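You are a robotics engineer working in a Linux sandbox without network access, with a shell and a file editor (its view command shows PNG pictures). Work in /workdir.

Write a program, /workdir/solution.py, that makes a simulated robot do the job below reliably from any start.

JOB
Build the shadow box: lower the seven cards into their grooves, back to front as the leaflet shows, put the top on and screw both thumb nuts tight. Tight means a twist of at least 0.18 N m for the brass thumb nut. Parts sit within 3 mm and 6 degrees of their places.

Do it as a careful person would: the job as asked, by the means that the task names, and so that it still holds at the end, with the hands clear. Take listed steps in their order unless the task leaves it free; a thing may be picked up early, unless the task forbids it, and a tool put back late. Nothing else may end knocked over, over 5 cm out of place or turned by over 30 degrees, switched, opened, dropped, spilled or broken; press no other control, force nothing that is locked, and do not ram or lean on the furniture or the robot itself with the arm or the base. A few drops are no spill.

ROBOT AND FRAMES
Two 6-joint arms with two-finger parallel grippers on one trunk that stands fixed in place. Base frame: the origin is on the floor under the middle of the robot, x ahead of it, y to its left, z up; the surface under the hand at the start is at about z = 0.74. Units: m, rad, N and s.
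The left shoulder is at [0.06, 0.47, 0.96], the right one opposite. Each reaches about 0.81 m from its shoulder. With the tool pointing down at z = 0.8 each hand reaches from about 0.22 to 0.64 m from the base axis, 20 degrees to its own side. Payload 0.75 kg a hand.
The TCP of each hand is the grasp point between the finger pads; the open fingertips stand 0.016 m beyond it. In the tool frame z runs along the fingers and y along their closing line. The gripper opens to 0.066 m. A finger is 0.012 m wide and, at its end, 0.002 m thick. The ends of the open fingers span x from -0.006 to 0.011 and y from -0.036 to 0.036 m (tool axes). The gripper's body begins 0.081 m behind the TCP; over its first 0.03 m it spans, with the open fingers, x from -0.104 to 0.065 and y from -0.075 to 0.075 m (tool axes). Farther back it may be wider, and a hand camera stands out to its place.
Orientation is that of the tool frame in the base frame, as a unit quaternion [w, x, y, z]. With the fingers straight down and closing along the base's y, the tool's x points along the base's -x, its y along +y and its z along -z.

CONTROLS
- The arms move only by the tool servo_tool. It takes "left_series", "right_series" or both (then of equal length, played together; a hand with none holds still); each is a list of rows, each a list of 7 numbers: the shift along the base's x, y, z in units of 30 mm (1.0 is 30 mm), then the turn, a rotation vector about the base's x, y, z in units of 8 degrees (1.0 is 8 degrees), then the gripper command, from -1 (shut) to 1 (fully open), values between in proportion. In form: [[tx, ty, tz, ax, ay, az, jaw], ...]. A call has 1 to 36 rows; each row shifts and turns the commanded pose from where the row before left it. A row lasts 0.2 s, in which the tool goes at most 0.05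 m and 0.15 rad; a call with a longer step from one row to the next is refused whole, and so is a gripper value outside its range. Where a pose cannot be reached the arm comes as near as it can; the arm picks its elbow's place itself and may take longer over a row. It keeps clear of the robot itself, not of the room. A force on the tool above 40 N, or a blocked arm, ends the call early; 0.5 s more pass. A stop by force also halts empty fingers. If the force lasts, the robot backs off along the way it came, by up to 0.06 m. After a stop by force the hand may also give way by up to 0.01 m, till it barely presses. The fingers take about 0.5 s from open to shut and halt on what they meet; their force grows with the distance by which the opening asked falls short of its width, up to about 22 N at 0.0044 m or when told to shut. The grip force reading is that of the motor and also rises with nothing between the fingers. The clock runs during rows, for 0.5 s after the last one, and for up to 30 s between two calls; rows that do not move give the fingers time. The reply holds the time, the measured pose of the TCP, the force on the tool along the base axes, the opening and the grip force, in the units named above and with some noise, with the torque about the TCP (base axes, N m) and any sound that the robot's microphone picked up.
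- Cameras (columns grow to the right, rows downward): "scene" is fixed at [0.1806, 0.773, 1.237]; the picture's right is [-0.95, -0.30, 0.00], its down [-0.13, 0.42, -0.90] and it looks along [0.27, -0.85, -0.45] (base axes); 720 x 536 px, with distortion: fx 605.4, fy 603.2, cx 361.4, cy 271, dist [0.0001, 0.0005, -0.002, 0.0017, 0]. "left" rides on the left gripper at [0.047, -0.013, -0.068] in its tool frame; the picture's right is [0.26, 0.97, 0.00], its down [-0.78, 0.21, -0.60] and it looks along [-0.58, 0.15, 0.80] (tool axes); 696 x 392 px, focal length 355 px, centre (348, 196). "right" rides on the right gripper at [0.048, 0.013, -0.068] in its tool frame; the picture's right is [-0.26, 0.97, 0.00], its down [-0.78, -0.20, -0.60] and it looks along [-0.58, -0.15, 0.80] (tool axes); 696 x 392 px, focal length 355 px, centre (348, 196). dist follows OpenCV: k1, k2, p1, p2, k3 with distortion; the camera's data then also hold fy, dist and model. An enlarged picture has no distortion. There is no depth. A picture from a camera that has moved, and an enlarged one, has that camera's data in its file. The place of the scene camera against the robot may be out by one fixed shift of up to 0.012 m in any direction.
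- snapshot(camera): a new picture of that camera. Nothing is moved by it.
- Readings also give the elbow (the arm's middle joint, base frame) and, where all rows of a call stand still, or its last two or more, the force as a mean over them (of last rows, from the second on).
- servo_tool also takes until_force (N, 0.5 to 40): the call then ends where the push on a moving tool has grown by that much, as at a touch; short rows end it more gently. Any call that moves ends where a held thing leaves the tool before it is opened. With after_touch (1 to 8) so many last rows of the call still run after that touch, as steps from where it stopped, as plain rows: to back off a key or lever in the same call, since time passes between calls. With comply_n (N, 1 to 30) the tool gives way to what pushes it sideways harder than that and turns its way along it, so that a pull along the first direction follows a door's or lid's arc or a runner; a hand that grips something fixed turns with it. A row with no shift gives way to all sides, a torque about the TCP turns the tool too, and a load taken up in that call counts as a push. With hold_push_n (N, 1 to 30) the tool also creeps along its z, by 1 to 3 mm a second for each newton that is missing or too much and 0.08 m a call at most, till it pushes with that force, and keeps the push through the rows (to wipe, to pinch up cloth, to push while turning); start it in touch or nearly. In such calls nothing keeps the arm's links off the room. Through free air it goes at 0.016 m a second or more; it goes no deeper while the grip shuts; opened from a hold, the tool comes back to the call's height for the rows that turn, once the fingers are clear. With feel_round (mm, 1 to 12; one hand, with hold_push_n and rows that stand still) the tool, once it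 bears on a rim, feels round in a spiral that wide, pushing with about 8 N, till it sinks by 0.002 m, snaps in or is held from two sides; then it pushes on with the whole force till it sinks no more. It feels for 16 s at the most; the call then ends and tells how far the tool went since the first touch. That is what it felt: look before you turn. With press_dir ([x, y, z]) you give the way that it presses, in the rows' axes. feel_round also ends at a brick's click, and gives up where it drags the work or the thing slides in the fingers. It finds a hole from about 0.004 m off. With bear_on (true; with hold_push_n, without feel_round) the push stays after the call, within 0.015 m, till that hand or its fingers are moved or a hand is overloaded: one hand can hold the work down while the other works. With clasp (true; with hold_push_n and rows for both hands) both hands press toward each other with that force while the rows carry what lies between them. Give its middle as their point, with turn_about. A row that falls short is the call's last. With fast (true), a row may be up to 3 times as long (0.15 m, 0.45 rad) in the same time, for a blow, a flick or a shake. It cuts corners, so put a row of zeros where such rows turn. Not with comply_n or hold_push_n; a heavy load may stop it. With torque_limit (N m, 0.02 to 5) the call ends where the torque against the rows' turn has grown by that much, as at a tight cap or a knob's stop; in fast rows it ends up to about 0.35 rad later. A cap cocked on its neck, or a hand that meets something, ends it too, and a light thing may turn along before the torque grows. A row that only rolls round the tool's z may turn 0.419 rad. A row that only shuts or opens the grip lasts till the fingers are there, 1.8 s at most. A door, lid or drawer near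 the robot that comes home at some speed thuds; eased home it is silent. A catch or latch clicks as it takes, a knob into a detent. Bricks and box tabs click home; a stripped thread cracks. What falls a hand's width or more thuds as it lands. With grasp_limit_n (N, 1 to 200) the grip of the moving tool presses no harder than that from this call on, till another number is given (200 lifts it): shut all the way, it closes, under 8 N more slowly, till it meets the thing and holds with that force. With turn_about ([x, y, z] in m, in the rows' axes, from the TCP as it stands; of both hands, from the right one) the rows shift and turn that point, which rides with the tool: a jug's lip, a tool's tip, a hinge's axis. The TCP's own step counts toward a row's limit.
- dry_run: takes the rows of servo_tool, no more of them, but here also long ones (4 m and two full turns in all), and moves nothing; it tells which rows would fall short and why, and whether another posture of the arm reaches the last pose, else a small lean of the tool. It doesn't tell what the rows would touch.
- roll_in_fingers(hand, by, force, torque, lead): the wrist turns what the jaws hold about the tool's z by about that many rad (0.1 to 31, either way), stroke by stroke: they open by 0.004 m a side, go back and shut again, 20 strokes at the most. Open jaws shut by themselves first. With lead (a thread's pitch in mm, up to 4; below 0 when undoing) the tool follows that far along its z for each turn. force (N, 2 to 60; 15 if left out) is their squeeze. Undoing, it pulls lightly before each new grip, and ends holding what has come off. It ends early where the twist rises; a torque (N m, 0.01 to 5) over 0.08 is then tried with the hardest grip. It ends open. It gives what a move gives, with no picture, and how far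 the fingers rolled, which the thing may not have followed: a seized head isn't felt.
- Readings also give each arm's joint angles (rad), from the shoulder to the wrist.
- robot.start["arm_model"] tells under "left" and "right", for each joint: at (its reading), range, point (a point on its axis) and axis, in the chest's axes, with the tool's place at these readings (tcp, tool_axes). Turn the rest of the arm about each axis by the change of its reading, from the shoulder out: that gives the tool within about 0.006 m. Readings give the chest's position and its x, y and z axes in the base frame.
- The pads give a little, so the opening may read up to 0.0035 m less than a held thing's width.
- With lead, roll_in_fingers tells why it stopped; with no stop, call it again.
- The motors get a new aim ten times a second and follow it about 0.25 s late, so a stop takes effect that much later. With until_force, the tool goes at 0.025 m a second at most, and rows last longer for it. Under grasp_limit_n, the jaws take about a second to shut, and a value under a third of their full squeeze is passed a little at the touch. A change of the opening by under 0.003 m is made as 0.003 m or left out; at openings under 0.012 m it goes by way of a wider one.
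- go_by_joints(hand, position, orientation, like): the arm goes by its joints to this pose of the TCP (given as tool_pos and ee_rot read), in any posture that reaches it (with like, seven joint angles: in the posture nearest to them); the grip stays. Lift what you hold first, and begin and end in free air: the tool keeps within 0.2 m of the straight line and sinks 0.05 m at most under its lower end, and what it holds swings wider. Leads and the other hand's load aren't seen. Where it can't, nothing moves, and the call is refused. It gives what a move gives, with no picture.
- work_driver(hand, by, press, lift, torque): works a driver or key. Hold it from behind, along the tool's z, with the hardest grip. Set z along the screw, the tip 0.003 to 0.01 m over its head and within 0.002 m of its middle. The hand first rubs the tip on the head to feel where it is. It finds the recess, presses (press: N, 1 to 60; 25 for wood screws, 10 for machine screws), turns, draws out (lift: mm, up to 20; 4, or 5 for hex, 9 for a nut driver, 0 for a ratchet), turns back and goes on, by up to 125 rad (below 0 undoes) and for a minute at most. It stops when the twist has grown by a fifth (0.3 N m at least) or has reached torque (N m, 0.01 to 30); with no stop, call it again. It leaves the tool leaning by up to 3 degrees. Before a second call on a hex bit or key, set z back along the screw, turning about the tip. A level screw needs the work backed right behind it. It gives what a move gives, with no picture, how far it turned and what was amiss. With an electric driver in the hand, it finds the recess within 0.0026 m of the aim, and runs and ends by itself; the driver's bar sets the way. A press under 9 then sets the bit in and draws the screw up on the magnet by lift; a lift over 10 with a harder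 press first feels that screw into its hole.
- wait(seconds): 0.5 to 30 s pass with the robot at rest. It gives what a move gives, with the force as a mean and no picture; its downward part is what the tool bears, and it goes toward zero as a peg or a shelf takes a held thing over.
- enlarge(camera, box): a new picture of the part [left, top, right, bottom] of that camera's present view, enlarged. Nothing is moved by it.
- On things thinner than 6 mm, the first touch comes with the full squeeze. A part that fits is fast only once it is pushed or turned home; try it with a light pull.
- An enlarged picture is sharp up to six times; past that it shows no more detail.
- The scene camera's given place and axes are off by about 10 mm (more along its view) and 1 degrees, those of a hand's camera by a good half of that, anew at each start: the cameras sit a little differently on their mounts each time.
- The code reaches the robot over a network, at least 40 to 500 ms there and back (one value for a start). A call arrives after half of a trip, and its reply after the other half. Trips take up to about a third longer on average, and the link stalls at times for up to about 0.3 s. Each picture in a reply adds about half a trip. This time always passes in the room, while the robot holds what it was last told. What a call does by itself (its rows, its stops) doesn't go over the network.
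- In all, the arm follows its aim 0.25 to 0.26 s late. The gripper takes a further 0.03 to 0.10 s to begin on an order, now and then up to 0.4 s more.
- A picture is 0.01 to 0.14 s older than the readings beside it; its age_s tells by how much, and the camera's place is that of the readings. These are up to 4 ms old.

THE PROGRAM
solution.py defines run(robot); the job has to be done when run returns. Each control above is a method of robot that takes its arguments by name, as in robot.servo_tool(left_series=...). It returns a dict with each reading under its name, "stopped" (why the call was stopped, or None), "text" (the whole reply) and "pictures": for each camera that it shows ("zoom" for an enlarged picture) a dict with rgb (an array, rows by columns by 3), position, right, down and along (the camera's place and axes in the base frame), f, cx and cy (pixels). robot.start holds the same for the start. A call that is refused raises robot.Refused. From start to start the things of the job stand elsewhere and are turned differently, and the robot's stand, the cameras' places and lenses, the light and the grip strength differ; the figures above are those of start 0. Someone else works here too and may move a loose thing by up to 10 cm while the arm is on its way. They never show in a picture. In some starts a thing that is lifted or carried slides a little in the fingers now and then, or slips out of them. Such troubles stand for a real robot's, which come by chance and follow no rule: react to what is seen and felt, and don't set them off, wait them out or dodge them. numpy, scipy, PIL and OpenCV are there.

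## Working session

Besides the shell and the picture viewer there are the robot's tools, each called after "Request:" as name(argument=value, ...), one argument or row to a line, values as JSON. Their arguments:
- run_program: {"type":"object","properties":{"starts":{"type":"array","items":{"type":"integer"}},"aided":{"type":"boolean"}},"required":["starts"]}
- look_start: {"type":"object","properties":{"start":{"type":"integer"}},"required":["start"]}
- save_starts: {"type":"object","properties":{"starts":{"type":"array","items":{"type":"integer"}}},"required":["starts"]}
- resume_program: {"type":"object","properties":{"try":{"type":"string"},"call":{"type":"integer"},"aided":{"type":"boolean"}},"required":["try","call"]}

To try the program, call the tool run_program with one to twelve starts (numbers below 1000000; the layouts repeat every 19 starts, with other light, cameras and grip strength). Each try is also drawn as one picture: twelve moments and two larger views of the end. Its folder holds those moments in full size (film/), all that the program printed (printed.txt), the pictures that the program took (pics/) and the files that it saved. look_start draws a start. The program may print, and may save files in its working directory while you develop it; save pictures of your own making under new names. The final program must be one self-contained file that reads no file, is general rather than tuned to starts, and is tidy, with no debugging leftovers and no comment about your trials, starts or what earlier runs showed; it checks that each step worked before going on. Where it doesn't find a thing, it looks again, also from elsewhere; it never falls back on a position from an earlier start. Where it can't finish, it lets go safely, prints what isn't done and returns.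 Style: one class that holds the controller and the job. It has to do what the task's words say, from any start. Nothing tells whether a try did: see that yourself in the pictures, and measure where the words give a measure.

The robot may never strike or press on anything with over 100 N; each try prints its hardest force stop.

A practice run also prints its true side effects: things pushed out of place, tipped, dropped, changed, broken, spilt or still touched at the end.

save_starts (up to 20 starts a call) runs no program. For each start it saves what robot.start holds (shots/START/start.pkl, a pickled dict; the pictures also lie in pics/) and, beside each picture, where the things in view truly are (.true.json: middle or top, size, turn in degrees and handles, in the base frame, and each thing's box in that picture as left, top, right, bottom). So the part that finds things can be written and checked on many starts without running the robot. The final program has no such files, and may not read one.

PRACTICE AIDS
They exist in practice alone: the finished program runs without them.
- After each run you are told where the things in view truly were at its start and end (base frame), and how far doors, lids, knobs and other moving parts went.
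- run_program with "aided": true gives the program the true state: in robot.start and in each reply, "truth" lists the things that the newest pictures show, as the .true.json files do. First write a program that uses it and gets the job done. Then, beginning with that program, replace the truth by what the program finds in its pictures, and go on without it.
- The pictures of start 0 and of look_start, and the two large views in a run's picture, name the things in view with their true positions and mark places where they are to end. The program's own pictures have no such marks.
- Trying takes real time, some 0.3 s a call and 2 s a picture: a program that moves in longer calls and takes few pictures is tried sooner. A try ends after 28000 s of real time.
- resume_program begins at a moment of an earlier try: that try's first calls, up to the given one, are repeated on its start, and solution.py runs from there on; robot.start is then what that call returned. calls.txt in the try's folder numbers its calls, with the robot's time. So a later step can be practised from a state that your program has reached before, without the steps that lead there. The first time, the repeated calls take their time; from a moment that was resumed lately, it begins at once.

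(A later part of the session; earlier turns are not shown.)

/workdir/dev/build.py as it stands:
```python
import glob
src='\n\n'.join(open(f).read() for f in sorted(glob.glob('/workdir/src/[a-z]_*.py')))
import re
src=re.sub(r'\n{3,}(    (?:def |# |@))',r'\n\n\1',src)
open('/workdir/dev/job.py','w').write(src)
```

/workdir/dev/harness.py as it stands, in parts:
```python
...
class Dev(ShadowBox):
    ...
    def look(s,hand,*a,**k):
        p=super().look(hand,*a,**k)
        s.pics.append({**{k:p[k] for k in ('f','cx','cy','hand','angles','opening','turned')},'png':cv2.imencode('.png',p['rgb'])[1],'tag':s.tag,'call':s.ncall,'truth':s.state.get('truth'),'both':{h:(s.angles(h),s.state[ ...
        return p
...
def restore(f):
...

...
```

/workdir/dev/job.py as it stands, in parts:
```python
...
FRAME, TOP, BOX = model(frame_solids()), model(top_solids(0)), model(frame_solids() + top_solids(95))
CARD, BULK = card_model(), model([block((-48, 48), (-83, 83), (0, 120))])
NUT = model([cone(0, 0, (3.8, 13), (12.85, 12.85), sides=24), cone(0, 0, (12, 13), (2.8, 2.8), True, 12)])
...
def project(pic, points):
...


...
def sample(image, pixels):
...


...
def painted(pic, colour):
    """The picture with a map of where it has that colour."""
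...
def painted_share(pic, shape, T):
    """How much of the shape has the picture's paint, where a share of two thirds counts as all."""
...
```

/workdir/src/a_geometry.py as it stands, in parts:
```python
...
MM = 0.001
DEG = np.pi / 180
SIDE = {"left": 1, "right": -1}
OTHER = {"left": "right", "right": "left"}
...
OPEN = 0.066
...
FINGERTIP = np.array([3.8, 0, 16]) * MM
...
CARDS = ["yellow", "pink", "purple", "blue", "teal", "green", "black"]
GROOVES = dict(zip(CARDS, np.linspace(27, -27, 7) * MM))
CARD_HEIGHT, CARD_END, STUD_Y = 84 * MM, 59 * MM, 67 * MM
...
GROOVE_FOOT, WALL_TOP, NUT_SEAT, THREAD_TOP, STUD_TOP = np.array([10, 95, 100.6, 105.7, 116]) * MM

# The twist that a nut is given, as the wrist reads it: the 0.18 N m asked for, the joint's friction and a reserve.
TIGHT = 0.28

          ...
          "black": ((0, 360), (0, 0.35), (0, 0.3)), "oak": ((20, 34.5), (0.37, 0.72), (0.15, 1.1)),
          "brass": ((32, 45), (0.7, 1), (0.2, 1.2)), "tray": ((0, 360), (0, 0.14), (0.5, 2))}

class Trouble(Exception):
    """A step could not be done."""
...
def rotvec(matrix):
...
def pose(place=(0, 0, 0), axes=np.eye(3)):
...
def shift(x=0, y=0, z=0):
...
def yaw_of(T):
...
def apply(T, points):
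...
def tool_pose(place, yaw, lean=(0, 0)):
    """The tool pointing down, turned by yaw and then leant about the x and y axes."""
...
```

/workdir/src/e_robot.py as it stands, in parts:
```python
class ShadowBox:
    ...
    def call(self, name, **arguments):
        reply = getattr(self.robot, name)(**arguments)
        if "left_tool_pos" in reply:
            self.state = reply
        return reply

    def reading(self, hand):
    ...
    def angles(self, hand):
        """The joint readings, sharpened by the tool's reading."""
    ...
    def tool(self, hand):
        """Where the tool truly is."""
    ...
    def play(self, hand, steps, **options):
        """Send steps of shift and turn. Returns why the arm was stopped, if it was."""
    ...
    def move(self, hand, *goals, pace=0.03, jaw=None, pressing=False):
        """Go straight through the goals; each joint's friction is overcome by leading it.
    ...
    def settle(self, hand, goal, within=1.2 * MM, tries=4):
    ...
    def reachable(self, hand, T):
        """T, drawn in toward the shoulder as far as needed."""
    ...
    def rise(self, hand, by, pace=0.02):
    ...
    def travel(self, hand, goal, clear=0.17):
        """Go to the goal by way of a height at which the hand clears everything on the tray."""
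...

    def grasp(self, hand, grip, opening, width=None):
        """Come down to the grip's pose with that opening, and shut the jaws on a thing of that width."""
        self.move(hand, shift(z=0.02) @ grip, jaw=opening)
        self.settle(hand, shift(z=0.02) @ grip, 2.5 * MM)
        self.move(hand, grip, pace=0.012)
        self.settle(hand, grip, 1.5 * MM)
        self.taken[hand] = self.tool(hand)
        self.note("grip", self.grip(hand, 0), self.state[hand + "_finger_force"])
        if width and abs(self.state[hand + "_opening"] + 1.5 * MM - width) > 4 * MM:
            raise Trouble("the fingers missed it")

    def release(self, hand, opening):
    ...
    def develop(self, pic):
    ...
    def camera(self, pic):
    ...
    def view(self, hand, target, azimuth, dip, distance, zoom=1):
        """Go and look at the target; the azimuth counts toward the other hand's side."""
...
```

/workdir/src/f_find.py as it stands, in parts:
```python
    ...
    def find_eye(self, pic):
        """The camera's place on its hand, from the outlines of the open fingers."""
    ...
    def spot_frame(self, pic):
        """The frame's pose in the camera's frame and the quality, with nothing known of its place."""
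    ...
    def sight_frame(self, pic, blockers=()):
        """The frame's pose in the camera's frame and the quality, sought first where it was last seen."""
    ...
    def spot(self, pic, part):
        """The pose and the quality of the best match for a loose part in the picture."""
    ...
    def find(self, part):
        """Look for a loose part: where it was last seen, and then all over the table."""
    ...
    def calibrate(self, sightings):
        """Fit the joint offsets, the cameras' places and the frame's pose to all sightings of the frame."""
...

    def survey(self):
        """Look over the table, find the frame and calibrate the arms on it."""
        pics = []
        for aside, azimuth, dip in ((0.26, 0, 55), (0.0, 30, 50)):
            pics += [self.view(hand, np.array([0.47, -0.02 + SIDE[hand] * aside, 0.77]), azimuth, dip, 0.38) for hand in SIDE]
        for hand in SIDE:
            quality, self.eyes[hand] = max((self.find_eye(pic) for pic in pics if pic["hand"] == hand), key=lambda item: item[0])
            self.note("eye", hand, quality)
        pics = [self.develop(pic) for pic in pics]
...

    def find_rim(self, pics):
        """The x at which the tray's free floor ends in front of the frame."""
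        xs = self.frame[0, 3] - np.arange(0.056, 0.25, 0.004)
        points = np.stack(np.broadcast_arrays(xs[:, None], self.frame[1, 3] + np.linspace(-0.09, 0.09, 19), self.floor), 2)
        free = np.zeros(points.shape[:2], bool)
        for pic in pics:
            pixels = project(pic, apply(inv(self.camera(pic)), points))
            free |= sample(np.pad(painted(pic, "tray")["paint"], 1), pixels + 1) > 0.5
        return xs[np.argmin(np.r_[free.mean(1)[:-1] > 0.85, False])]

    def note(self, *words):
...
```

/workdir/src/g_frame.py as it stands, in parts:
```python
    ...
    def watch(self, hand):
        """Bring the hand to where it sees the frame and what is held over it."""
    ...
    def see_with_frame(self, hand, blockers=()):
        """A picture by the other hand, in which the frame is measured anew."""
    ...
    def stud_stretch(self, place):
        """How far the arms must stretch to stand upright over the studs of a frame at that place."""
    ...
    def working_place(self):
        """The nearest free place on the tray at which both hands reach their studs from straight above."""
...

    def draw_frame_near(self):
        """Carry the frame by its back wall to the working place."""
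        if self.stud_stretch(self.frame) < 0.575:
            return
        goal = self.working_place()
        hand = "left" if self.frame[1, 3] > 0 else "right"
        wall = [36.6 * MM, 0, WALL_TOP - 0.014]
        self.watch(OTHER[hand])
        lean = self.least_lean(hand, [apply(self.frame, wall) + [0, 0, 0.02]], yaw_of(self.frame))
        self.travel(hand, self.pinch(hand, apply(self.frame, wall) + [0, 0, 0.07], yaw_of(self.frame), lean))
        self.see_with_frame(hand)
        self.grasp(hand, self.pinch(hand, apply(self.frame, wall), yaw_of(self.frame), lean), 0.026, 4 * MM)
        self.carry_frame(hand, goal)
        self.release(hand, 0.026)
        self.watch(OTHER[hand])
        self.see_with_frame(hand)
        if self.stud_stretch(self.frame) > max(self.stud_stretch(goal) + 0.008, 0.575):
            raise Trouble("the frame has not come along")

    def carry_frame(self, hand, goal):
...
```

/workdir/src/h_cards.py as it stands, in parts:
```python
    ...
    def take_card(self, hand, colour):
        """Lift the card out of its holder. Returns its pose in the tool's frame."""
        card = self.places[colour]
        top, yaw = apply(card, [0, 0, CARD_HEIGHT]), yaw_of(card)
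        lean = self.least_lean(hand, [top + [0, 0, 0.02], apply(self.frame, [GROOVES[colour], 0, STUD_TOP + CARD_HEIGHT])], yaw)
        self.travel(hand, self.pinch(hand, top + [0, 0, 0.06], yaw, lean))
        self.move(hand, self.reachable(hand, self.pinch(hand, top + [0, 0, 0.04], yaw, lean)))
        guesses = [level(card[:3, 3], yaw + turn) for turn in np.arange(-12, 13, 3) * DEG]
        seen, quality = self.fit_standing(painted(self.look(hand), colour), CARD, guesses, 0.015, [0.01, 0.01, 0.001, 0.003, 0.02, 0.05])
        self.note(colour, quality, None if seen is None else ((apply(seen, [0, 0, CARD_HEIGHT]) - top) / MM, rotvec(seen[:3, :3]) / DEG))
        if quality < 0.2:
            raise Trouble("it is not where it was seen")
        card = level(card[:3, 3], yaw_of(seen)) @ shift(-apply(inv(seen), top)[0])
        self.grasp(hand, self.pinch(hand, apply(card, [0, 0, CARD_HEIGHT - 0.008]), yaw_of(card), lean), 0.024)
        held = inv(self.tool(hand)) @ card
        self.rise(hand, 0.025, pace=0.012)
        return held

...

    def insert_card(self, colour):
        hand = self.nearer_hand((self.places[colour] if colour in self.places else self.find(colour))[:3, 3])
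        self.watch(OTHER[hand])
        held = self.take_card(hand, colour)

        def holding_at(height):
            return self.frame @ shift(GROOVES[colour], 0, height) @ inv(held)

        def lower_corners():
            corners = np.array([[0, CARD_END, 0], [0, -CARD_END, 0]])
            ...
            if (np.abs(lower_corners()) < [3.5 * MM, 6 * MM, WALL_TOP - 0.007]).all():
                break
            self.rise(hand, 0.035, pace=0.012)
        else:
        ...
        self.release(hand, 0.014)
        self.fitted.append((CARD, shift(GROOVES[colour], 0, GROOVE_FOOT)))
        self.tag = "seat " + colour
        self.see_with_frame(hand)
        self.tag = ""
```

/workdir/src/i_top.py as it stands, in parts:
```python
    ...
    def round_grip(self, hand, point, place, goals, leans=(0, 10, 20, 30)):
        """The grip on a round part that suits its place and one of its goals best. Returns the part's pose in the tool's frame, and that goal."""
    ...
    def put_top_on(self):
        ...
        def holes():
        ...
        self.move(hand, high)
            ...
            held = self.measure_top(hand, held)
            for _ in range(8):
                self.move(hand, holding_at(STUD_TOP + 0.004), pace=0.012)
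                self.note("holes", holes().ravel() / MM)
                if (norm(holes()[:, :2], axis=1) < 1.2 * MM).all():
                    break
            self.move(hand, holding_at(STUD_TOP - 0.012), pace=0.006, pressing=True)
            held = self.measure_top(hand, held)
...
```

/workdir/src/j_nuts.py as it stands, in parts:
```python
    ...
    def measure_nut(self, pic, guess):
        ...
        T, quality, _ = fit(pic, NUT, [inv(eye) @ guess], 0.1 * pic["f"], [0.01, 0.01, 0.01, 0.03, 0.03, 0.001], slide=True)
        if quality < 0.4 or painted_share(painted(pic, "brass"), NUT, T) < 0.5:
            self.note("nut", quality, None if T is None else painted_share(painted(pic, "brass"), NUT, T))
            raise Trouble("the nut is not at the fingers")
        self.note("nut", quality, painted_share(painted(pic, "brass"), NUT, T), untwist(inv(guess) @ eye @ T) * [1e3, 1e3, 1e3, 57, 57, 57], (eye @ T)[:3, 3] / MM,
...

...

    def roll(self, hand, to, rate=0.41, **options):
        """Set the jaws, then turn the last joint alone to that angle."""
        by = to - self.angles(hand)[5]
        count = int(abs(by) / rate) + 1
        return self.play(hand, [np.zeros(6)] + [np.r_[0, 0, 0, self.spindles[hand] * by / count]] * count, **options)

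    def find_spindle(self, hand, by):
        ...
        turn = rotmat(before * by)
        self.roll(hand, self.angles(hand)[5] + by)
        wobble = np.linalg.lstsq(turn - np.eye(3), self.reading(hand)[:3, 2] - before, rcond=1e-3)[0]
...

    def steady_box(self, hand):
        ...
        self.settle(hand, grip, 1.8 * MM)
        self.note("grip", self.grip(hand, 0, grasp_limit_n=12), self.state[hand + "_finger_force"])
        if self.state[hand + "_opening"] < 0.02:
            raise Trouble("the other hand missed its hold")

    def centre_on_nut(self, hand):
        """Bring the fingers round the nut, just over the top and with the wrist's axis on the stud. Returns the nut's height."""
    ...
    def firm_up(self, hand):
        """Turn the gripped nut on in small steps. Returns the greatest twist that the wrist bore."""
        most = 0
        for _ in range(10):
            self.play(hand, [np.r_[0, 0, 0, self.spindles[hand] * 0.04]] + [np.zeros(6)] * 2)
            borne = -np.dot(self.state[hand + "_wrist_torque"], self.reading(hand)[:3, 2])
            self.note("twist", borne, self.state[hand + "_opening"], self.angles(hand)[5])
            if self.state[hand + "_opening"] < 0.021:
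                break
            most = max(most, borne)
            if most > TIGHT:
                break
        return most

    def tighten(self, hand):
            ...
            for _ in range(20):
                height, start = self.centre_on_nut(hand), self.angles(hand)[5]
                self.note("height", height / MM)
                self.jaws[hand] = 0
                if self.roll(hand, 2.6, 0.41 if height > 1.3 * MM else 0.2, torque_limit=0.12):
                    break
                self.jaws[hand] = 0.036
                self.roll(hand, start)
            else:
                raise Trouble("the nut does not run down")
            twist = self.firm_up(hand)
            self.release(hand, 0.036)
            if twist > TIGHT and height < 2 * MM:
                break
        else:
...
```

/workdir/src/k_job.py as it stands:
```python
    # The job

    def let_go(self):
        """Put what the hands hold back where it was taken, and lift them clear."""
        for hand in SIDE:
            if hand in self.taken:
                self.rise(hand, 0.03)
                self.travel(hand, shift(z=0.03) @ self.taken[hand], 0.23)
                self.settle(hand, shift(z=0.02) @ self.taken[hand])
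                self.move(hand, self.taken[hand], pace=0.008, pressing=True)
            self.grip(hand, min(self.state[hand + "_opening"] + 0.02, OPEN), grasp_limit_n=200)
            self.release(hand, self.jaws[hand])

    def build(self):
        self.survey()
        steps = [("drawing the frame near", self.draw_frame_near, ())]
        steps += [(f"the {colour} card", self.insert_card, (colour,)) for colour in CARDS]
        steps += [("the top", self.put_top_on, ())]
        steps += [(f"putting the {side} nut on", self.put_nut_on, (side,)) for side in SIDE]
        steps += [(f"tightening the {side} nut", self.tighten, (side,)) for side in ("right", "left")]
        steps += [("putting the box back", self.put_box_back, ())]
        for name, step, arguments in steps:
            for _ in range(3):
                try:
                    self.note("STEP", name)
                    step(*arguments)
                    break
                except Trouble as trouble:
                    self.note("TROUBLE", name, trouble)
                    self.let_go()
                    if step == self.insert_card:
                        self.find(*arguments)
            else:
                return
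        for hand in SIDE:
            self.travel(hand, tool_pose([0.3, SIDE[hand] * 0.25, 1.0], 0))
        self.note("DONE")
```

View /workdir/pics/a.png

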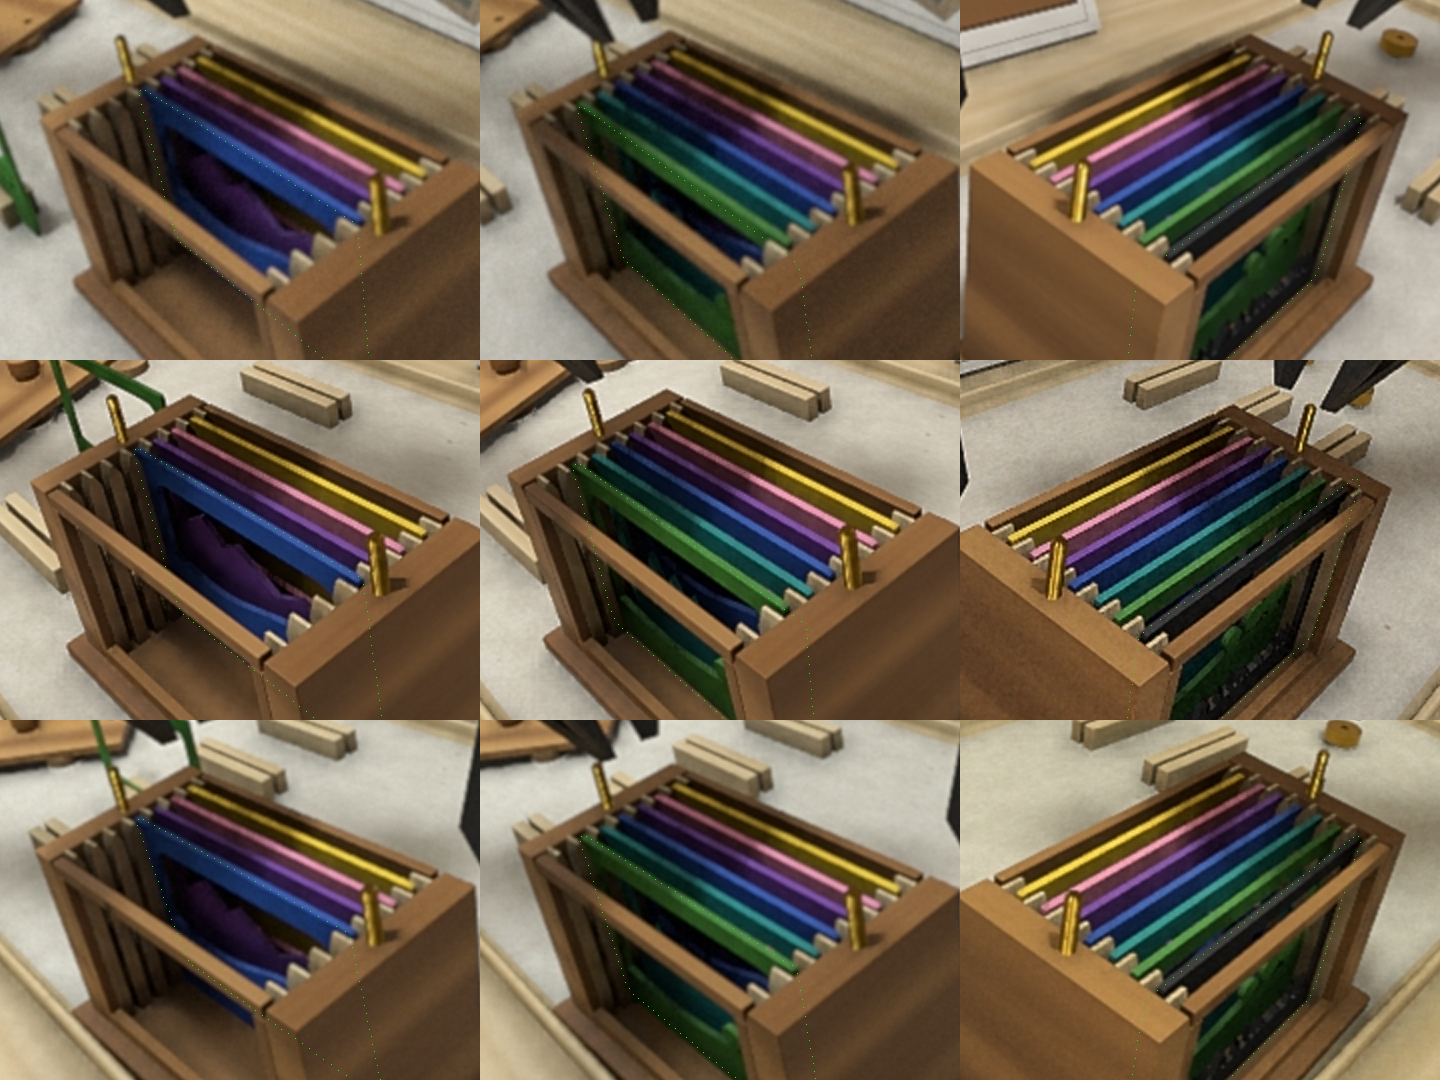

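```bash
cd /workdir && python3 - <<'EOF'
import re
def sub(f,a,b,n=1):
    s=open('src/'+f).read(); assert a in s,(f,a); open('src/'+f,'w').write(s.replace(a,b) if n==0 else s.replace(a,b,n))
# geometry
sub('a_geometry.py','''# The twist that a nut is given, as the wrist reads it: the 0.18 N m asked for, the joint's friction and a reserve.
TIGHT = 0.28''','''# Twists as the wrist reads them, with its own friction: the least that proves 0.18 N m, and the one aimed at.
TIGHT, FIRM = 0.235, 0.3''')
sub('a_geometry.py','"brass": ((32, 45), (0.7, 1), (0.2, 1.2))','"brass": ((32, 54), (0.62, 1), (0.2, 2))')
# robot
sub('e_robot.py','''        reply = getattr(self.robot, name)(**arguments)
''','''        try:
            reply = getattr(self.robot, name)(**arguments)
        except self.robot.Refused as refusal:
            raise Trouble(f"the robot refuses: {refusal}") from refusal
''')
sub('e_robot.py','''        self.note("grip", self.grip(hand, 0), self.state[hand + "_finger_force"])
        if width and abs(self.state[hand + "_opening"] + 1.5 * MM - width) > 4 * MM:
            raise Trouble("the fingers missed it")
''','''        if abs(self.grip(hand, 0) + 1.5 * MM - width) > 4 * MM:
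            raise Trouble("the fingers missed it")
        self.note("grip", self.state[hand + "_opening"], self.state[hand + "_finger_force"])
''')
sub('e_robot.py','def grasp(self, hand, grip, opening, width=None)','def grasp(self, hand, grip, opening, width)')
sub('h_cards.py','yaw_of(card), lean), 0.024)','yaw_of(card), lean), 0.024, 2.4 * MM)')
# survey
s=open('src/f_find.py').read()
a=s.index('    def survey(self)'); b=s.index('    def find_rim')
s=s[:a]+'''    def seek_frame(self):
        """Look from place to place till the frame shows. Returns the pictures that show it, each with its pose there."""
        for x, y in ((0.47, -0.02), (0.53, 0.08), (0.53, -0.12), (0.38, 0.08), (0.38, -0.12)):
            pics = [self.view(hand, np.array([x, y, 0.77]), 30, 50, 0.38) for hand in SIDE]
            spotted = [(pic, *self.spot_frame(pic)) for pic in pics]
            self.note("frame", [round(quality, 2) for _, _, quality in spotted])
            sightings = [(pic, T) for pic, T, quality in spotted if quality > 0.5]
            for pic, T in sightings:
                self.frame = self.camera(pic) @ T
                return sightings
        raise Trouble("the frame is nowhere to be seen")

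    def survey(self):
        """Look over the table, find the frame and calibrate the arms on it."""
        pics = []
        for hand, side in SIDE.items():
            for azimuth in (0, 25, -25):
                pic = self.view(hand, np.array([0.47, side * 0.26 - 0.02, 0.77]), azimuth, 55, 0.38)
                quality, eye = self.find_eye(pic)
                self.note("eye", hand, quality)
                if quality > 0.75:
                    break
            else:
                raise Trouble(f"the {hand} camera does not show its fingers")
            self.eyes[hand] = eye
            pics.append(self.develop(pic))
        sightings = self.seek_frame()
        self.calibrate(sightings)
        for hand in SIDE:
            for azimuth, dip in ((10, 40), (65, 30), (35, 35), (25, 55), (50, 45)):
                pic = self.view(hand, apply(self.frame, [0, 0, 0.055]), azimuth, dip, 0.28, 1.3)
                T, quality = self.sight_frame(pic)
                self.note("frame", quality)
                if quality > 0.5:
                    sightings.append((pic, T))
                if sum(seen["hand"] == hand for seen, _ in sightings) == 3:
                    break
        misses = self.calibrate(sightings)
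        self.note("calibrated", misses, self.frame[:3, 3] / MM, yaw_of(self.frame) / DEG)
        if len(misses) < 5 or misses.max() > 3:
            raise Trouble("the pictures of the frame do not agree")
        self.home = self.frame
        self.rim = self.find_rim(pics + [pic for pic, _ in sightings])
        pics = [self.view(hand, apply(self.frame, [0.01, side * 0.19, 0.05]), 8, 52, 0.33) for hand, side in SIDE.items()] + pics
        for part in CARDS + ["top", "nut"]:
            for pic in pics:
                T, quality = self.spot(pic, part)
                if quality > (0.45 if part in CARDS else 0.55):
                    self.places[part] = T
                    self.note(part, quality, T[:3, 3] / MM, rotvec(T[:3, :3]) / DEG)
                    break

'''+s[b:]
open('src/f_find.py','w').write(s)
# frame
s=open('src/g_frame.py').read()
a=s.index('    def draw_frame_near')
s=s[:a]+'''    def carry_frame(self, hand, grip, width, goal):
        """Take the frame with that grip, given in its own axes, and set it down at the goal."""
        self.watch(OTHER[hand])
        for _ in range(3):
            above = shift(z=0.065) @ self.frame @ grip
            self.travel(hand, self.reachable(hand, above))
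            self.see_with_frame(hand)
            if norm((self.frame @ grip - above)[:2, 3]) < 0.008:
                break
        self.grasp(hand, self.frame @ grip, 0.04, width)
        del self.taken[hand]
        start, end = self.tool(hand), goal @ grip
        self.move(hand, self.reachable(hand, shift(z=0.01) @ start), pace=0.008)
        self.move(hand, self.reachable(hand, shift(z=0.01) @ end), pace=0.015)
        self.settle(hand, self.reachable(hand, shift(z=0.006) @ end), 4 * MM, 2)
        self.move(hand, self.reachable(hand, shift(z=-0.002) @ end), pace=0.006, pressing=True)
        self.frame = self.tool(hand) @ inv(grip)
        self.release(hand, 0.04)
        self.watch(OTHER[hand])
        self.see_with_frame(hand)
        if norm((self.frame - goal)[:2, 3]) > 0.025:
            raise Trouble("the frame has not come along")

    def draw_frame_near(self):
        """Carry the empty frame by a side wall to the working place."""
        if self.stud_stretch(self.frame) > 0.575:
            hand = "left" if self.frame[1, 3] > 0 else "right"
            axes = tool_pose((0, 0, 0), 0, (0, -28 * DEG))[:3, :3]
            grip = pose([0, SIDE[hand] * 64.3 * MM, WALL_TOP - 0.016] - axes @ FINGERTIP, axes)
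            self.carry_frame(hand, grip, 19.5 * MM, self.working_place())

    def put_box_back(self):
        """Carry the finished box by its knob to where the frame stood."""
        if norm((self.frame - self.home)[:2, 3]) > 0.03:
            hand = "left" if self.home[1, 3] > 0 else "right"
            held, _ = self.round_grip(hand, [0, 0, WALL_TOP + 0.0105], self.frame, [self.home])
            self.carry_frame(hand, inv(held), 21.4 * MM, self.home)
'''
open('src/g_frame.py','w').write(s)
# cards
sub('h_cards.py','''        self.fitted.append((CARD, shift(GROOVES[colour], 0, GROOVE_FOOT)))
        self.tag = "seat " + colour
        self.see_with_frame(hand)
        self.tag = ""
''','''        self.tag = "seat " + colour
        if not self.card_is_home(hand, colour):
            raise Trouble("it has not gone down its groove")
''')
sub('h_cards.py','''    def insert_card(self, colour):
''','''    def card_is_home(self, hand, colour):
        """Whether the other hand sees the card's colour end just where its top edge belongs."""
        seat = shift(GROOVES[colour], 0, GROOVE_FOOT)
        pic = painted(self.see_with_frame(hand, [(CARD, self.frame @ seat)]), colour)
        points = np.stack(np.broadcast_arrays(0, np.linspace(-0.04, 0.04, 17), CARD_HEIGHT + np.array([[-5], [-3], [5], [7]]) * MM), 2)
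        share = sample(pic["paint"], project(pic, apply(inv(self.camera(pic)) @ self.frame @ seat, points)))
        self.note("seat", colour, share.mean(1))
        self.tag = ""
        if share[:2].mean() - share[2:].mean() < 0.25:
            return False
        self.fitted.append((CARD, seat))
        return True

    def insert_card(self, colour):
''')
# top
sub('i_top.py','''        self.note("holes", holes().ravel() / MM)
        self.shape = BOX''','''        self.note("holes", holes().ravel() / MM)
        if (np.abs(holes() - [0, 0, WALL_TOP]) > 3.5 * MM).any():
            raise Trouble("it does not lie on the frame")
        self.shape = BOX''')
# nuts
sub('j_nuts.py','''        if quality < 0.4 or painted_share(painted(pic, "brass"), NUT, T) < 0.5:
            self.note("nut", quality, None if T is None else painted_share(painted(pic, "brass"), NUT, T))
''','''        if quality < 0.55:
            self.note("nut", quality)
''')
sub('j_nuts.py','''    def roll(self, hand, to, rate=0.41, **options):
        """Set the jaws, then turn the last joint alone to that angle."""
        by = to - self.angles(hand)[5]
''','''    def wrist(self, hand):
        """The last joint's angle, counted the way that tightens."""
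        return -SIDE[hand] * self.angles(hand)[5]

    def roll(self, hand, by, rate=0.41, **options):
        """Set the jaws, then turn the last joint alone."""
''')
sub('j_nuts.py','self.roll(hand, self.angles(hand)[5] + by)','self.roll(hand, by)')
sub('j_nuts.py','''        self.note("grip", self.grip(hand, 0, grasp_limit_n=12), self.state[hand + "_finger_force"])
        if self.state[hand + "_opening"] < 0.02:
''','''        if self.grip(hand, 0, grasp_limit_n=12) < 0.02:
''')
sub('j_nuts.py','''self.state[hand + "_opening"], self.angles(hand)[5])
            if''','''self.state[hand + "_opening"], self.wrist(hand), self.state[hand + "_finger_force"])
            if''')
sub('j_nuts.py','''        for _ in range(10):
            self.play(hand, [np.r_[0, 0, 0, self.spindles[hand] * 0.04]]''','''        for _ in range(8):
            self.play(hand, [np.r_[0, 0, 0, self.spindles[hand] * 0.04]]''')
sub('j_nuts.py','''            if most > TIGHT:
                break''','''            if most > FIRM:
                break''')
sub('j_nuts.py','height, start = self.centre_on_nut(hand), self.angles(hand)[5]','height, start = self.centre_on_nut(hand), self.wrist(hand)')
sub('j_nuts.py','self.roll(hand, 2.6, 0.41 if','self.roll(hand, min(3.6, 2.6 - start), 0.41 if')
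sub('j_nuts.py','self.roll(hand, start)','self.roll(hand, start - self.wrist(hand))')
sub('j_nuts.py','''            twist = self.firm_up(hand)
            self.release(hand, 0.036)
            if twist > TIGHT and height < 2 * MM:
''','''            borne = self.firm_up(hand) if height < 2.5 * MM else 0
            self.release(hand, 0.036)
            if borne > TIGHT:
''')
open('src/k_job.py','w').write('''    # The job

    def let_go(self):
        """Put what the hands hold back where it was taken, and lift them clear."""
        for hand in SIDE:
            if hand in self.taken:
                self.rise(hand, 0.03)
                self.travel(hand, shift(z=0.03) @ self.taken[hand], 0.23)
                self.settle(hand, shift(z=0.02) @ self.taken[hand])
                self.move(hand, self.taken[hand], pace=0.008, pressing=True)
            self.grip(hand, min(self.state[hand + "_opening"] + 0.02, OPEN), grasp_limit_n=200)
            self.release(hand, self.jaws[hand])

    def attempt(self, name, step, *arguments):
        """Do a step, starting it anew where it goes wrong. Returns whether it is done."""
        for count in range(4):
            try:
                self.note("STEP", name)
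                if count and step == self.insert_card:
                    self.find(*arguments)
                step(*arguments)
                return True
            except Trouble as trouble:
                self.note("TROUBLE", name, trouble)
                print(f"Trouble with {name}: {trouble}.")
                self.let_go()
        return False

    def build(self):
        steps = [("finding the parts", self.survey), ("drawing the frame near", self.draw_frame_near)]
        steps += [(f"putting the {colour} card in", self.insert_card, colour) for colour in CARDS]
        steps += [("putting the top on", self.put_top_on)]
        steps += [(f"putting the {side} nut on", self.put_nut_on, side) for side in SIDE]
        steps += [(f"tightening the {side} nut", self.tighten, side) for side in ("right", "left")]
        steps += [("putting the box back", self.put_box_back)]
        while steps and self.attempt(*steps[0]):
            del steps[0]
        for hand in SIDE:
            self.travel(hand, tool_pose([0.3, SIDE[hand] * 0.25, 1.0], 0))
        print("Not done: " + "; ".join(step[0] for step in steps) + "." if steps else "The shadow box is built.")
        self.note("DONE", len(steps))
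''')
s=open('dev/harness.py').read()
s=s.replace("'tag':s.tag,","'tag':s.tag,'frame':s.frame,'nfit':len(s.fitted),'box':s.shape is BOX,")
open('dev/harness.py','w').write(s)
EOF
python3 dev/build.py; cat > t2.py <<'EOF'
import sys; sys.path.insert(0,'dev')
from tools import *
for f in ['runs/032_start25','runs/032_start0','runs/032_start1']:
    s=restore(f+'/log.pkl'); s.note=lambda *a:0; s.shape=FRAME
    s.frame=s.home
    for p in s.pics:
        t=[t for t in p['truth'] or [] if 'nut' in t['name'] and t['middle'][2]<0.76] if isinstance(p['truth'],list) else []
        if not t or p['opening']<0.06: continue
        p=s.develop(p)
        vis=[x for x in t if (lambda u:(u>20).all() and u[0]<676 and u[1]<372 and p['clear'][int(u[1]),int(u[0])])(project(p,apply(inv(s.camera(p)),x['middle'])))]
        if not vis: continue
        T,q=s.spot(p,'nut')
        print(f[-7:],p['call'],p['hand'],'%.2f'%q,None if T is None else np.round(min(norm(T[:2,3]-x['middle'][:2]) for x in t)*1e3), 'dist %.2f'%norm(s.camera(p)[:3,3]-vis[0]['middle']))
EOF
python3 t2.py
```

```text
Traceback (most recent call last):
  File "/workdir/t2.py", line 7, in <module>
    t=[t for t in p['truth'] or [] if 'nut' in t['name'] and t['middle'][2]<0.76] if isinstance(p['truth'],list) else []
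                                                             ~^^^^^^^^^^
KeyError: 'middle'
```

```bash
cd /workdir && python3 - <<'EOF'
import sys; sys.path.insert(0,'dev')
from tools import *
s=restore('runs/032_start0/log.pkl'); print(s.pics[0]['truth'][:2])
EOF
```

```text
[{'name': 'black tree card', 'centre': [0.46, -0.23, 0.787], 'size': [0.118, 0.002, 0.084], 'yaw': -90.0, 'tilt': 0, 'foot_top_z': [0.745, 0.829]}, {'name': 'green meadow card', 'centre': [0.455, 0.145, 0.787], 'size': [0.118, 0.002, 0.084], 'yaw': -90.0, 'tilt': 0, 'foot_top_z': [0.745, 0.829]}]
```

```bash
cd /workdir && sed -i "s/'middle'/'centre'/g" t2.py && python3 t2.py
```

```text
start25 4 right 0.68 1.0 dist 0.39
start25 12 left 0.10 429.0 dist 0.59
start25 20 right 0.63 2.0 dist 0.40
start25 69 right 0.79 2.0 dist 0.24
start25 77 left 0.00 None dist 0.60
start25 82 left 0.00 None dist 0.60
start25 86 left 0.00 None dist 0.60
start25 112 right 0.82 3.0 dist 0.24
start25 121 left 0.00 None dist 0.61
start25 126 left 0.00 None dist 0.61
start25 130 left 0.00 None dist 0.61
start25 157 right 0.71 3.0 dist 0.24
start25 167 left 0.21 4.0 dist 0.61
start25 170 left 0.14 9.0 dist 0.61
start25 174 left 0.15 9.0 dist 0.61
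start25 198 right 0.67 0.0 dist 0.33
start25 201 right 0.69 1.0 dist 0.14
start25 211 left 0.55 10.0 dist 0.59
start25 235 right 0.48 1.0 dist 0.31
start25 237 right 0.68 1.0 dist 0.33
start25 239 right 0.85 1.0 dist 0.13
_start0 4 right 0.88 7.0 dist 0.45
_start0 6 left 0.47 7.0 dist 0.62
_start0 12 left 0.16 418.0 dist 0.58
_start0 20 right 0.84 7.0 dist 0.40
_start0 23 left 0.17 425.0 dist 0.60
_start0 34 left 0.72 11.0 dist 0.65
_start0 75 right 0.90 8.0 dist 0.23
_start0 83 left 0.72 10.0 dist 0.65
_start0 88 left 0.72 10.0 dist 0.65
_start0 92 left 0.74 9.0 dist 0.65
_start0 115 right 0.88 8.0 dist 0.23
_start0 124 left 0.69 11.0 dist 0.65
_start0 130 left 0.53 10.0 dist 0.65
_start0 134 left 0.67 11.0 dist 0.65
_start0 159 right 0.87 7.0 dist 0.23
_start0 167 left 0.51 11.0 dist 0.65
_start0 172 left 0.24 14.0 dist 0.65
_start0 176 left 0.00 None dist 0.65
_start0 200 right 0.90 7.0 dist 0.36
_start0 203 right 0.91 8.0 dist 0.18
_start0 211 right 0.93 7.0 dist 0.36
_start0 213 right 0.85 8.0 dist 0.38
_start0 216 right 0.85 9.0 dist 0.13
_start0 223 left 0.43 10.0 dist 0.65
_start0 232 right 0.83 7.0 dist 0.40
_start0 234 right 0.87 8.0 dist 0.32
_start0 236 right 0.86 9.0 dist 0.12
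_start1 4 right 0.72 4.0 dist 0.48
_start1 6 left 0.38 4.0 dist 0.60
_start1 8 right 0.69 4.0 dist 0.48
_start1 12 left 0.14 434.0 dist 0.57
_start1 20 right 0.55 4.0 dist 0.36
_start1 91 right 0.84 4.0 dist 0.24
_start1 98 left 0.32 217.0 dist 0.63
_start1 103 left 0.00 93.0 dist 0.63
_start1 107 left 0.15 121.0 dist 0.63
_start1 140 left 0.01 152.0 dist 0.63
_start1 145 left 0.07 145.0 dist 0.63
_start1 149 left 0.08 147.0 dist 0.63
_start1 173 right 0.72 5.0 dist 0.24
_start1 180 left 0.47 3.0 dist 0.63
_start1 188 left 0.36 3.0 dist 0.63
_start1 192 left 0.48 3.0 dist 0.63
_start1 216 right 0.80 4.0 dist 0.36
_start1 219 right 0.84 5.0 dist 0.19
_start1 229 left 0.00 None dist 0.63
_start1 243 right 0.65 4.0 dist 0.37
_start1 245 right 0.77 4.0 dist 0.33
_start1 247 right 0.89 4.0 dist 0.13
```

```bash
cd /workdir && sed -i 's/if quality > (0.45 if part in CARDS else 0.55)/if quality > (0.55 if part == "top" else 0.45)/' src/f_find.py && grep -n '0.55 if part' src/f_find.py && python3 dev/build.py
```

```text
119:                if quality > (0.55 if part == "top" else 0.45) and norm((T[:3, 3] - target)[:2]) < 0.05:
195:                if quality > (0.55 if part == "top" else 0.45):
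```

Request:
run_program(
  starts=[14,11,2,7],
  aided=true,
)

```text
start 14: the program ran to its end; ended at 999 s after 528 calls; force stops 0; side effects: none; picture: runs/033_start14/film.png
truly, at the start (base frame, m): black tree card middle [0.51, -0.23, 0.787], turned -90.0 degrees; green meadow card middle [0.505, 0.145, 0.787], turned -90.0 degrees; teal pine wood card middle [0.63, -0.23, 0.787], turned -90.0 degrees; blue hill card middle [0.565, 0.145, 0.787], turned -90.0 degrees; purple mountain card middle [0.57, -0.23, 0.787], turned -90.0 degrees; pink cloud card middle [0.445, 0.145, 0.787], turned -90.0 degrees; yellow sun card middle [0.625, 0.145, 0.787], turned -90.0 degrees; oak top with a knob middle [0.432, 0.289, 0.766], turned -12.0 degrees; brass thumb nut middle [0.585, -0.356, 0.751], turned 146.0 degrees; brass thumb nut middle [0.535, -0.35, 0.751], turned 90.0 degrees; grooved oak frame middle [0.55, -0.04, 0.802], turned -90.0 degrees; shadow box project tray middle [0.53, -0.04, 0.75], turned -90.0 degrees
truly, at the end (base frame, m): black tree card middle [0.525, -0.035, 0.797], turned -89.0 degrees; green meadow card middle [0.534, -0.035, 0.797], turned -89.0 degrees; teal pine wood card middle [0.543, -0.036, 0.797], turned -89.0 degrees; oak top with a knob middle [0.551, -0.036, 0.851], turned -89.0 degrees; brass thumb nut middle [0.552, -0.102, 0.852], turned 116.0 degrees; brass thumb nut middle [0.551, 0.032, 0.852], turned 97.0 degrees; grooved oak frame middle [0.551, -0.035, 0.802], turned -90.0 degrees; shadow box project tray middle [0.53, -0.04, 0.75], turned -90.0 degrees
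The shadow box is built.

start 11: the program ran to its end; ended at 777 s after 437 calls; force stops 0; side effects: none; picture: runs/033_start11/film.png
truly, at the start (base frame, m): black tree card middle [0.41, -0.28, 0.787], turned -90.0 degrees; green meadow card middle [0.405, 0.095, 0.787], turned -90.0 degrees; teal pine wood card middle [0.53, -0.28, 0.787], turned -90.0 degrees; blue hill card middle [0.465, 0.095, 0.787], turned -90.0 degrees; purple mountain card middle [0.47, -0.28, 0.787], turned -90.0 degrees; pink cloud card middle [0.345, 0.095, 0.787], turned -90.0 degrees; yellow sun card middle [0.525, 0.095, 0.787], turned -90.0 degrees; oak top with a knob middle [0.413, 0.274, 0.766], turned 100.0 degrees; brass thumb nut middle [0.505, -0.4, 0.751], turned 90.0 degrees; brass thumb nut middle [0.435, -0.4, 0.751], turned 90.0 degrees; grooved oak frame middle [0.45, -0.09, 0.802], turned -90.0 degrees; shadow box project tray middle [0.43, -0.09, 0.75], turned -90.0 degrees
truly, at the end (base frame, m): black tree card middle [0.422, -0.092, 0.797], turned -90.0 degrees; green meadow card middle [0.431, -0.092, 0.797], turned -90.0 degrees; teal pine wood card middle [0.44, -0.092, 0.797], turned -90.0 degrees; oak top with a knob middle [0.449, -0.091, 0.851], turned 90.0 degrees; brass thumb nut middle [0.449, -0.158, 0.852], turned 70.0 degrees; brass thumb nut middle [0.449, -0.024, 0.852], turned 38.0 degrees; grooved oak frame middle [0.449, -0.091, 0.802], turned -90.0 degrees; shadow box project tray middle [0.43, -0.09, 0.75], turned -90.0 degrees
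The shadow box is built.

start 2: the program ran to its end; ended at 757 s after 486 calls; force stops 0; side effects: none; picture: runs/033_start2/film.png
truly, at the start (base frame, m): black tree card middle [0.46, -0.18, 0.787], turned -90.0 degrees; green meadow card middle [0.455, 0.195, 0.787], turned -90.0 degrees; teal pine wood card middle [0.58, -0.18, 0.787], turned -90.0 degrees; blue hill card middle [0.515, 0.195, 0.787], turned -90.0 degrees; purple mountain card middle [0.52, -0.18, 0.787], turned -90.0 degrees; pink cloud card middle [0.395, 0.195, 0.787], turned -90.0 degrees; yellow sun card middle [0.575, 0.195, 0.787], turned -90.0 degrees; oak top with a knob middle [0.374, 0.352, 0.767], turned 17.0 degrees; brass thumb nut middle [0.555, -0.3, 0.751], turned 90.0 degrees; brass thumb nut middle [0.478, -0.32, 0.751], turned 27.0 degrees; grooved oak frame middle [0.5, 0.01, 0.802], turned -90.0 degrees; shadow box project tray middle [0.48, 0.01, 0.75], turned -90.0 degrees
truly, at the end (base frame, m): black tree card middle [0.473, 0.009, 0.797], turned -90.0 degrees; green meadow card middle [0.482, 0.009, 0.797], turned -90.0 degrees; teal pine wood card middle [0.491, 0.009, 0.797], turned -90.0 degrees; oak top with a knob middle [0.5, 0.008, 0.851], turned -90.0 degrees; brass thumb nut middle [0.5, -0.059, 0.852], turned 61.0 degrees; brass thumb nut middle [0.5, 0.075, 0.852], turned 32.0 degrees; grooved oak frame middle [0.5, 0.008, 0.802], turned -90.0 degrees; shadow box project tray middle [0.48, 0.01, 0.75], turned -90.0 degrees
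The shadow box is built.

start 7: the program ran to its end; ended at 796 s after 435 calls; force stops 0; side effects: none; picture: runs/033_start7/film.png
truly, at the start (base frame, m): black tree card middle [0.41, -0.18, 0.787], turned -90.0 degrees; green meadow card middle [0.405, 0.195, 0.787], turned -90.0 degrees; teal pine wood card middle [0.53, -0.18, 0.787], turned -90.0 degrees; blue hill card middle [0.465, 0.195, 0.787], turned -90.0 degrees; purple mountain card middle [0.47, -0.18, 0.787], turned -90.0 degrees; pink cloud card middle [0.345, 0.195, 0.787], turned -90.0 degrees; yellow sun card middle [0.525, 0.195, 0.787], turned -90.0 degrees; oak top with a knob middle [0.379, 0.382, 0.765], turned 44.0 degrees; brass thumb nut middle [0.505, -0.3, 0.751], turned 90.0 degrees; brass thumb nut middle [0.435, -0.3, 0.751], turned 90.0 degrees; grooved oak frame middle [0.45, 0.01, 0.802], turned -90.0 degrees; shadow box project tray middle [0.43, 0.01, 0.75], turned -90.0 degrees
truly, at the end (base frame, m): black tree card middle [0.399, 0.009, 0.797], turned -87.0 degrees; green meadow card middle [0.407, 0.009, 0.797], turned -87.0 degrees; teal pine wood card middle [0.416, 0.009, 0.797], turned -87.0 degrees; blue hill card middle [0.426, 0.01, 0.797], turned -87.0 degrees; oak top with a knob middle [0.425, 0.009, 0.851], turned 93.0 degrees; brass thumb nut middle [0.422, 0.076, 0.852], turned 59.0 degrees; brass thumb nut middle [0.428, -0.057, 0.852], turned 48.0 degrees; grooved oak frame middle [0.425, 0.01, 0.802], turned -87.0 degrees; shadow box project tray middle [0.43, 0.01, 0.75], turned -90.0 degrees
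The shadow box is built.
```

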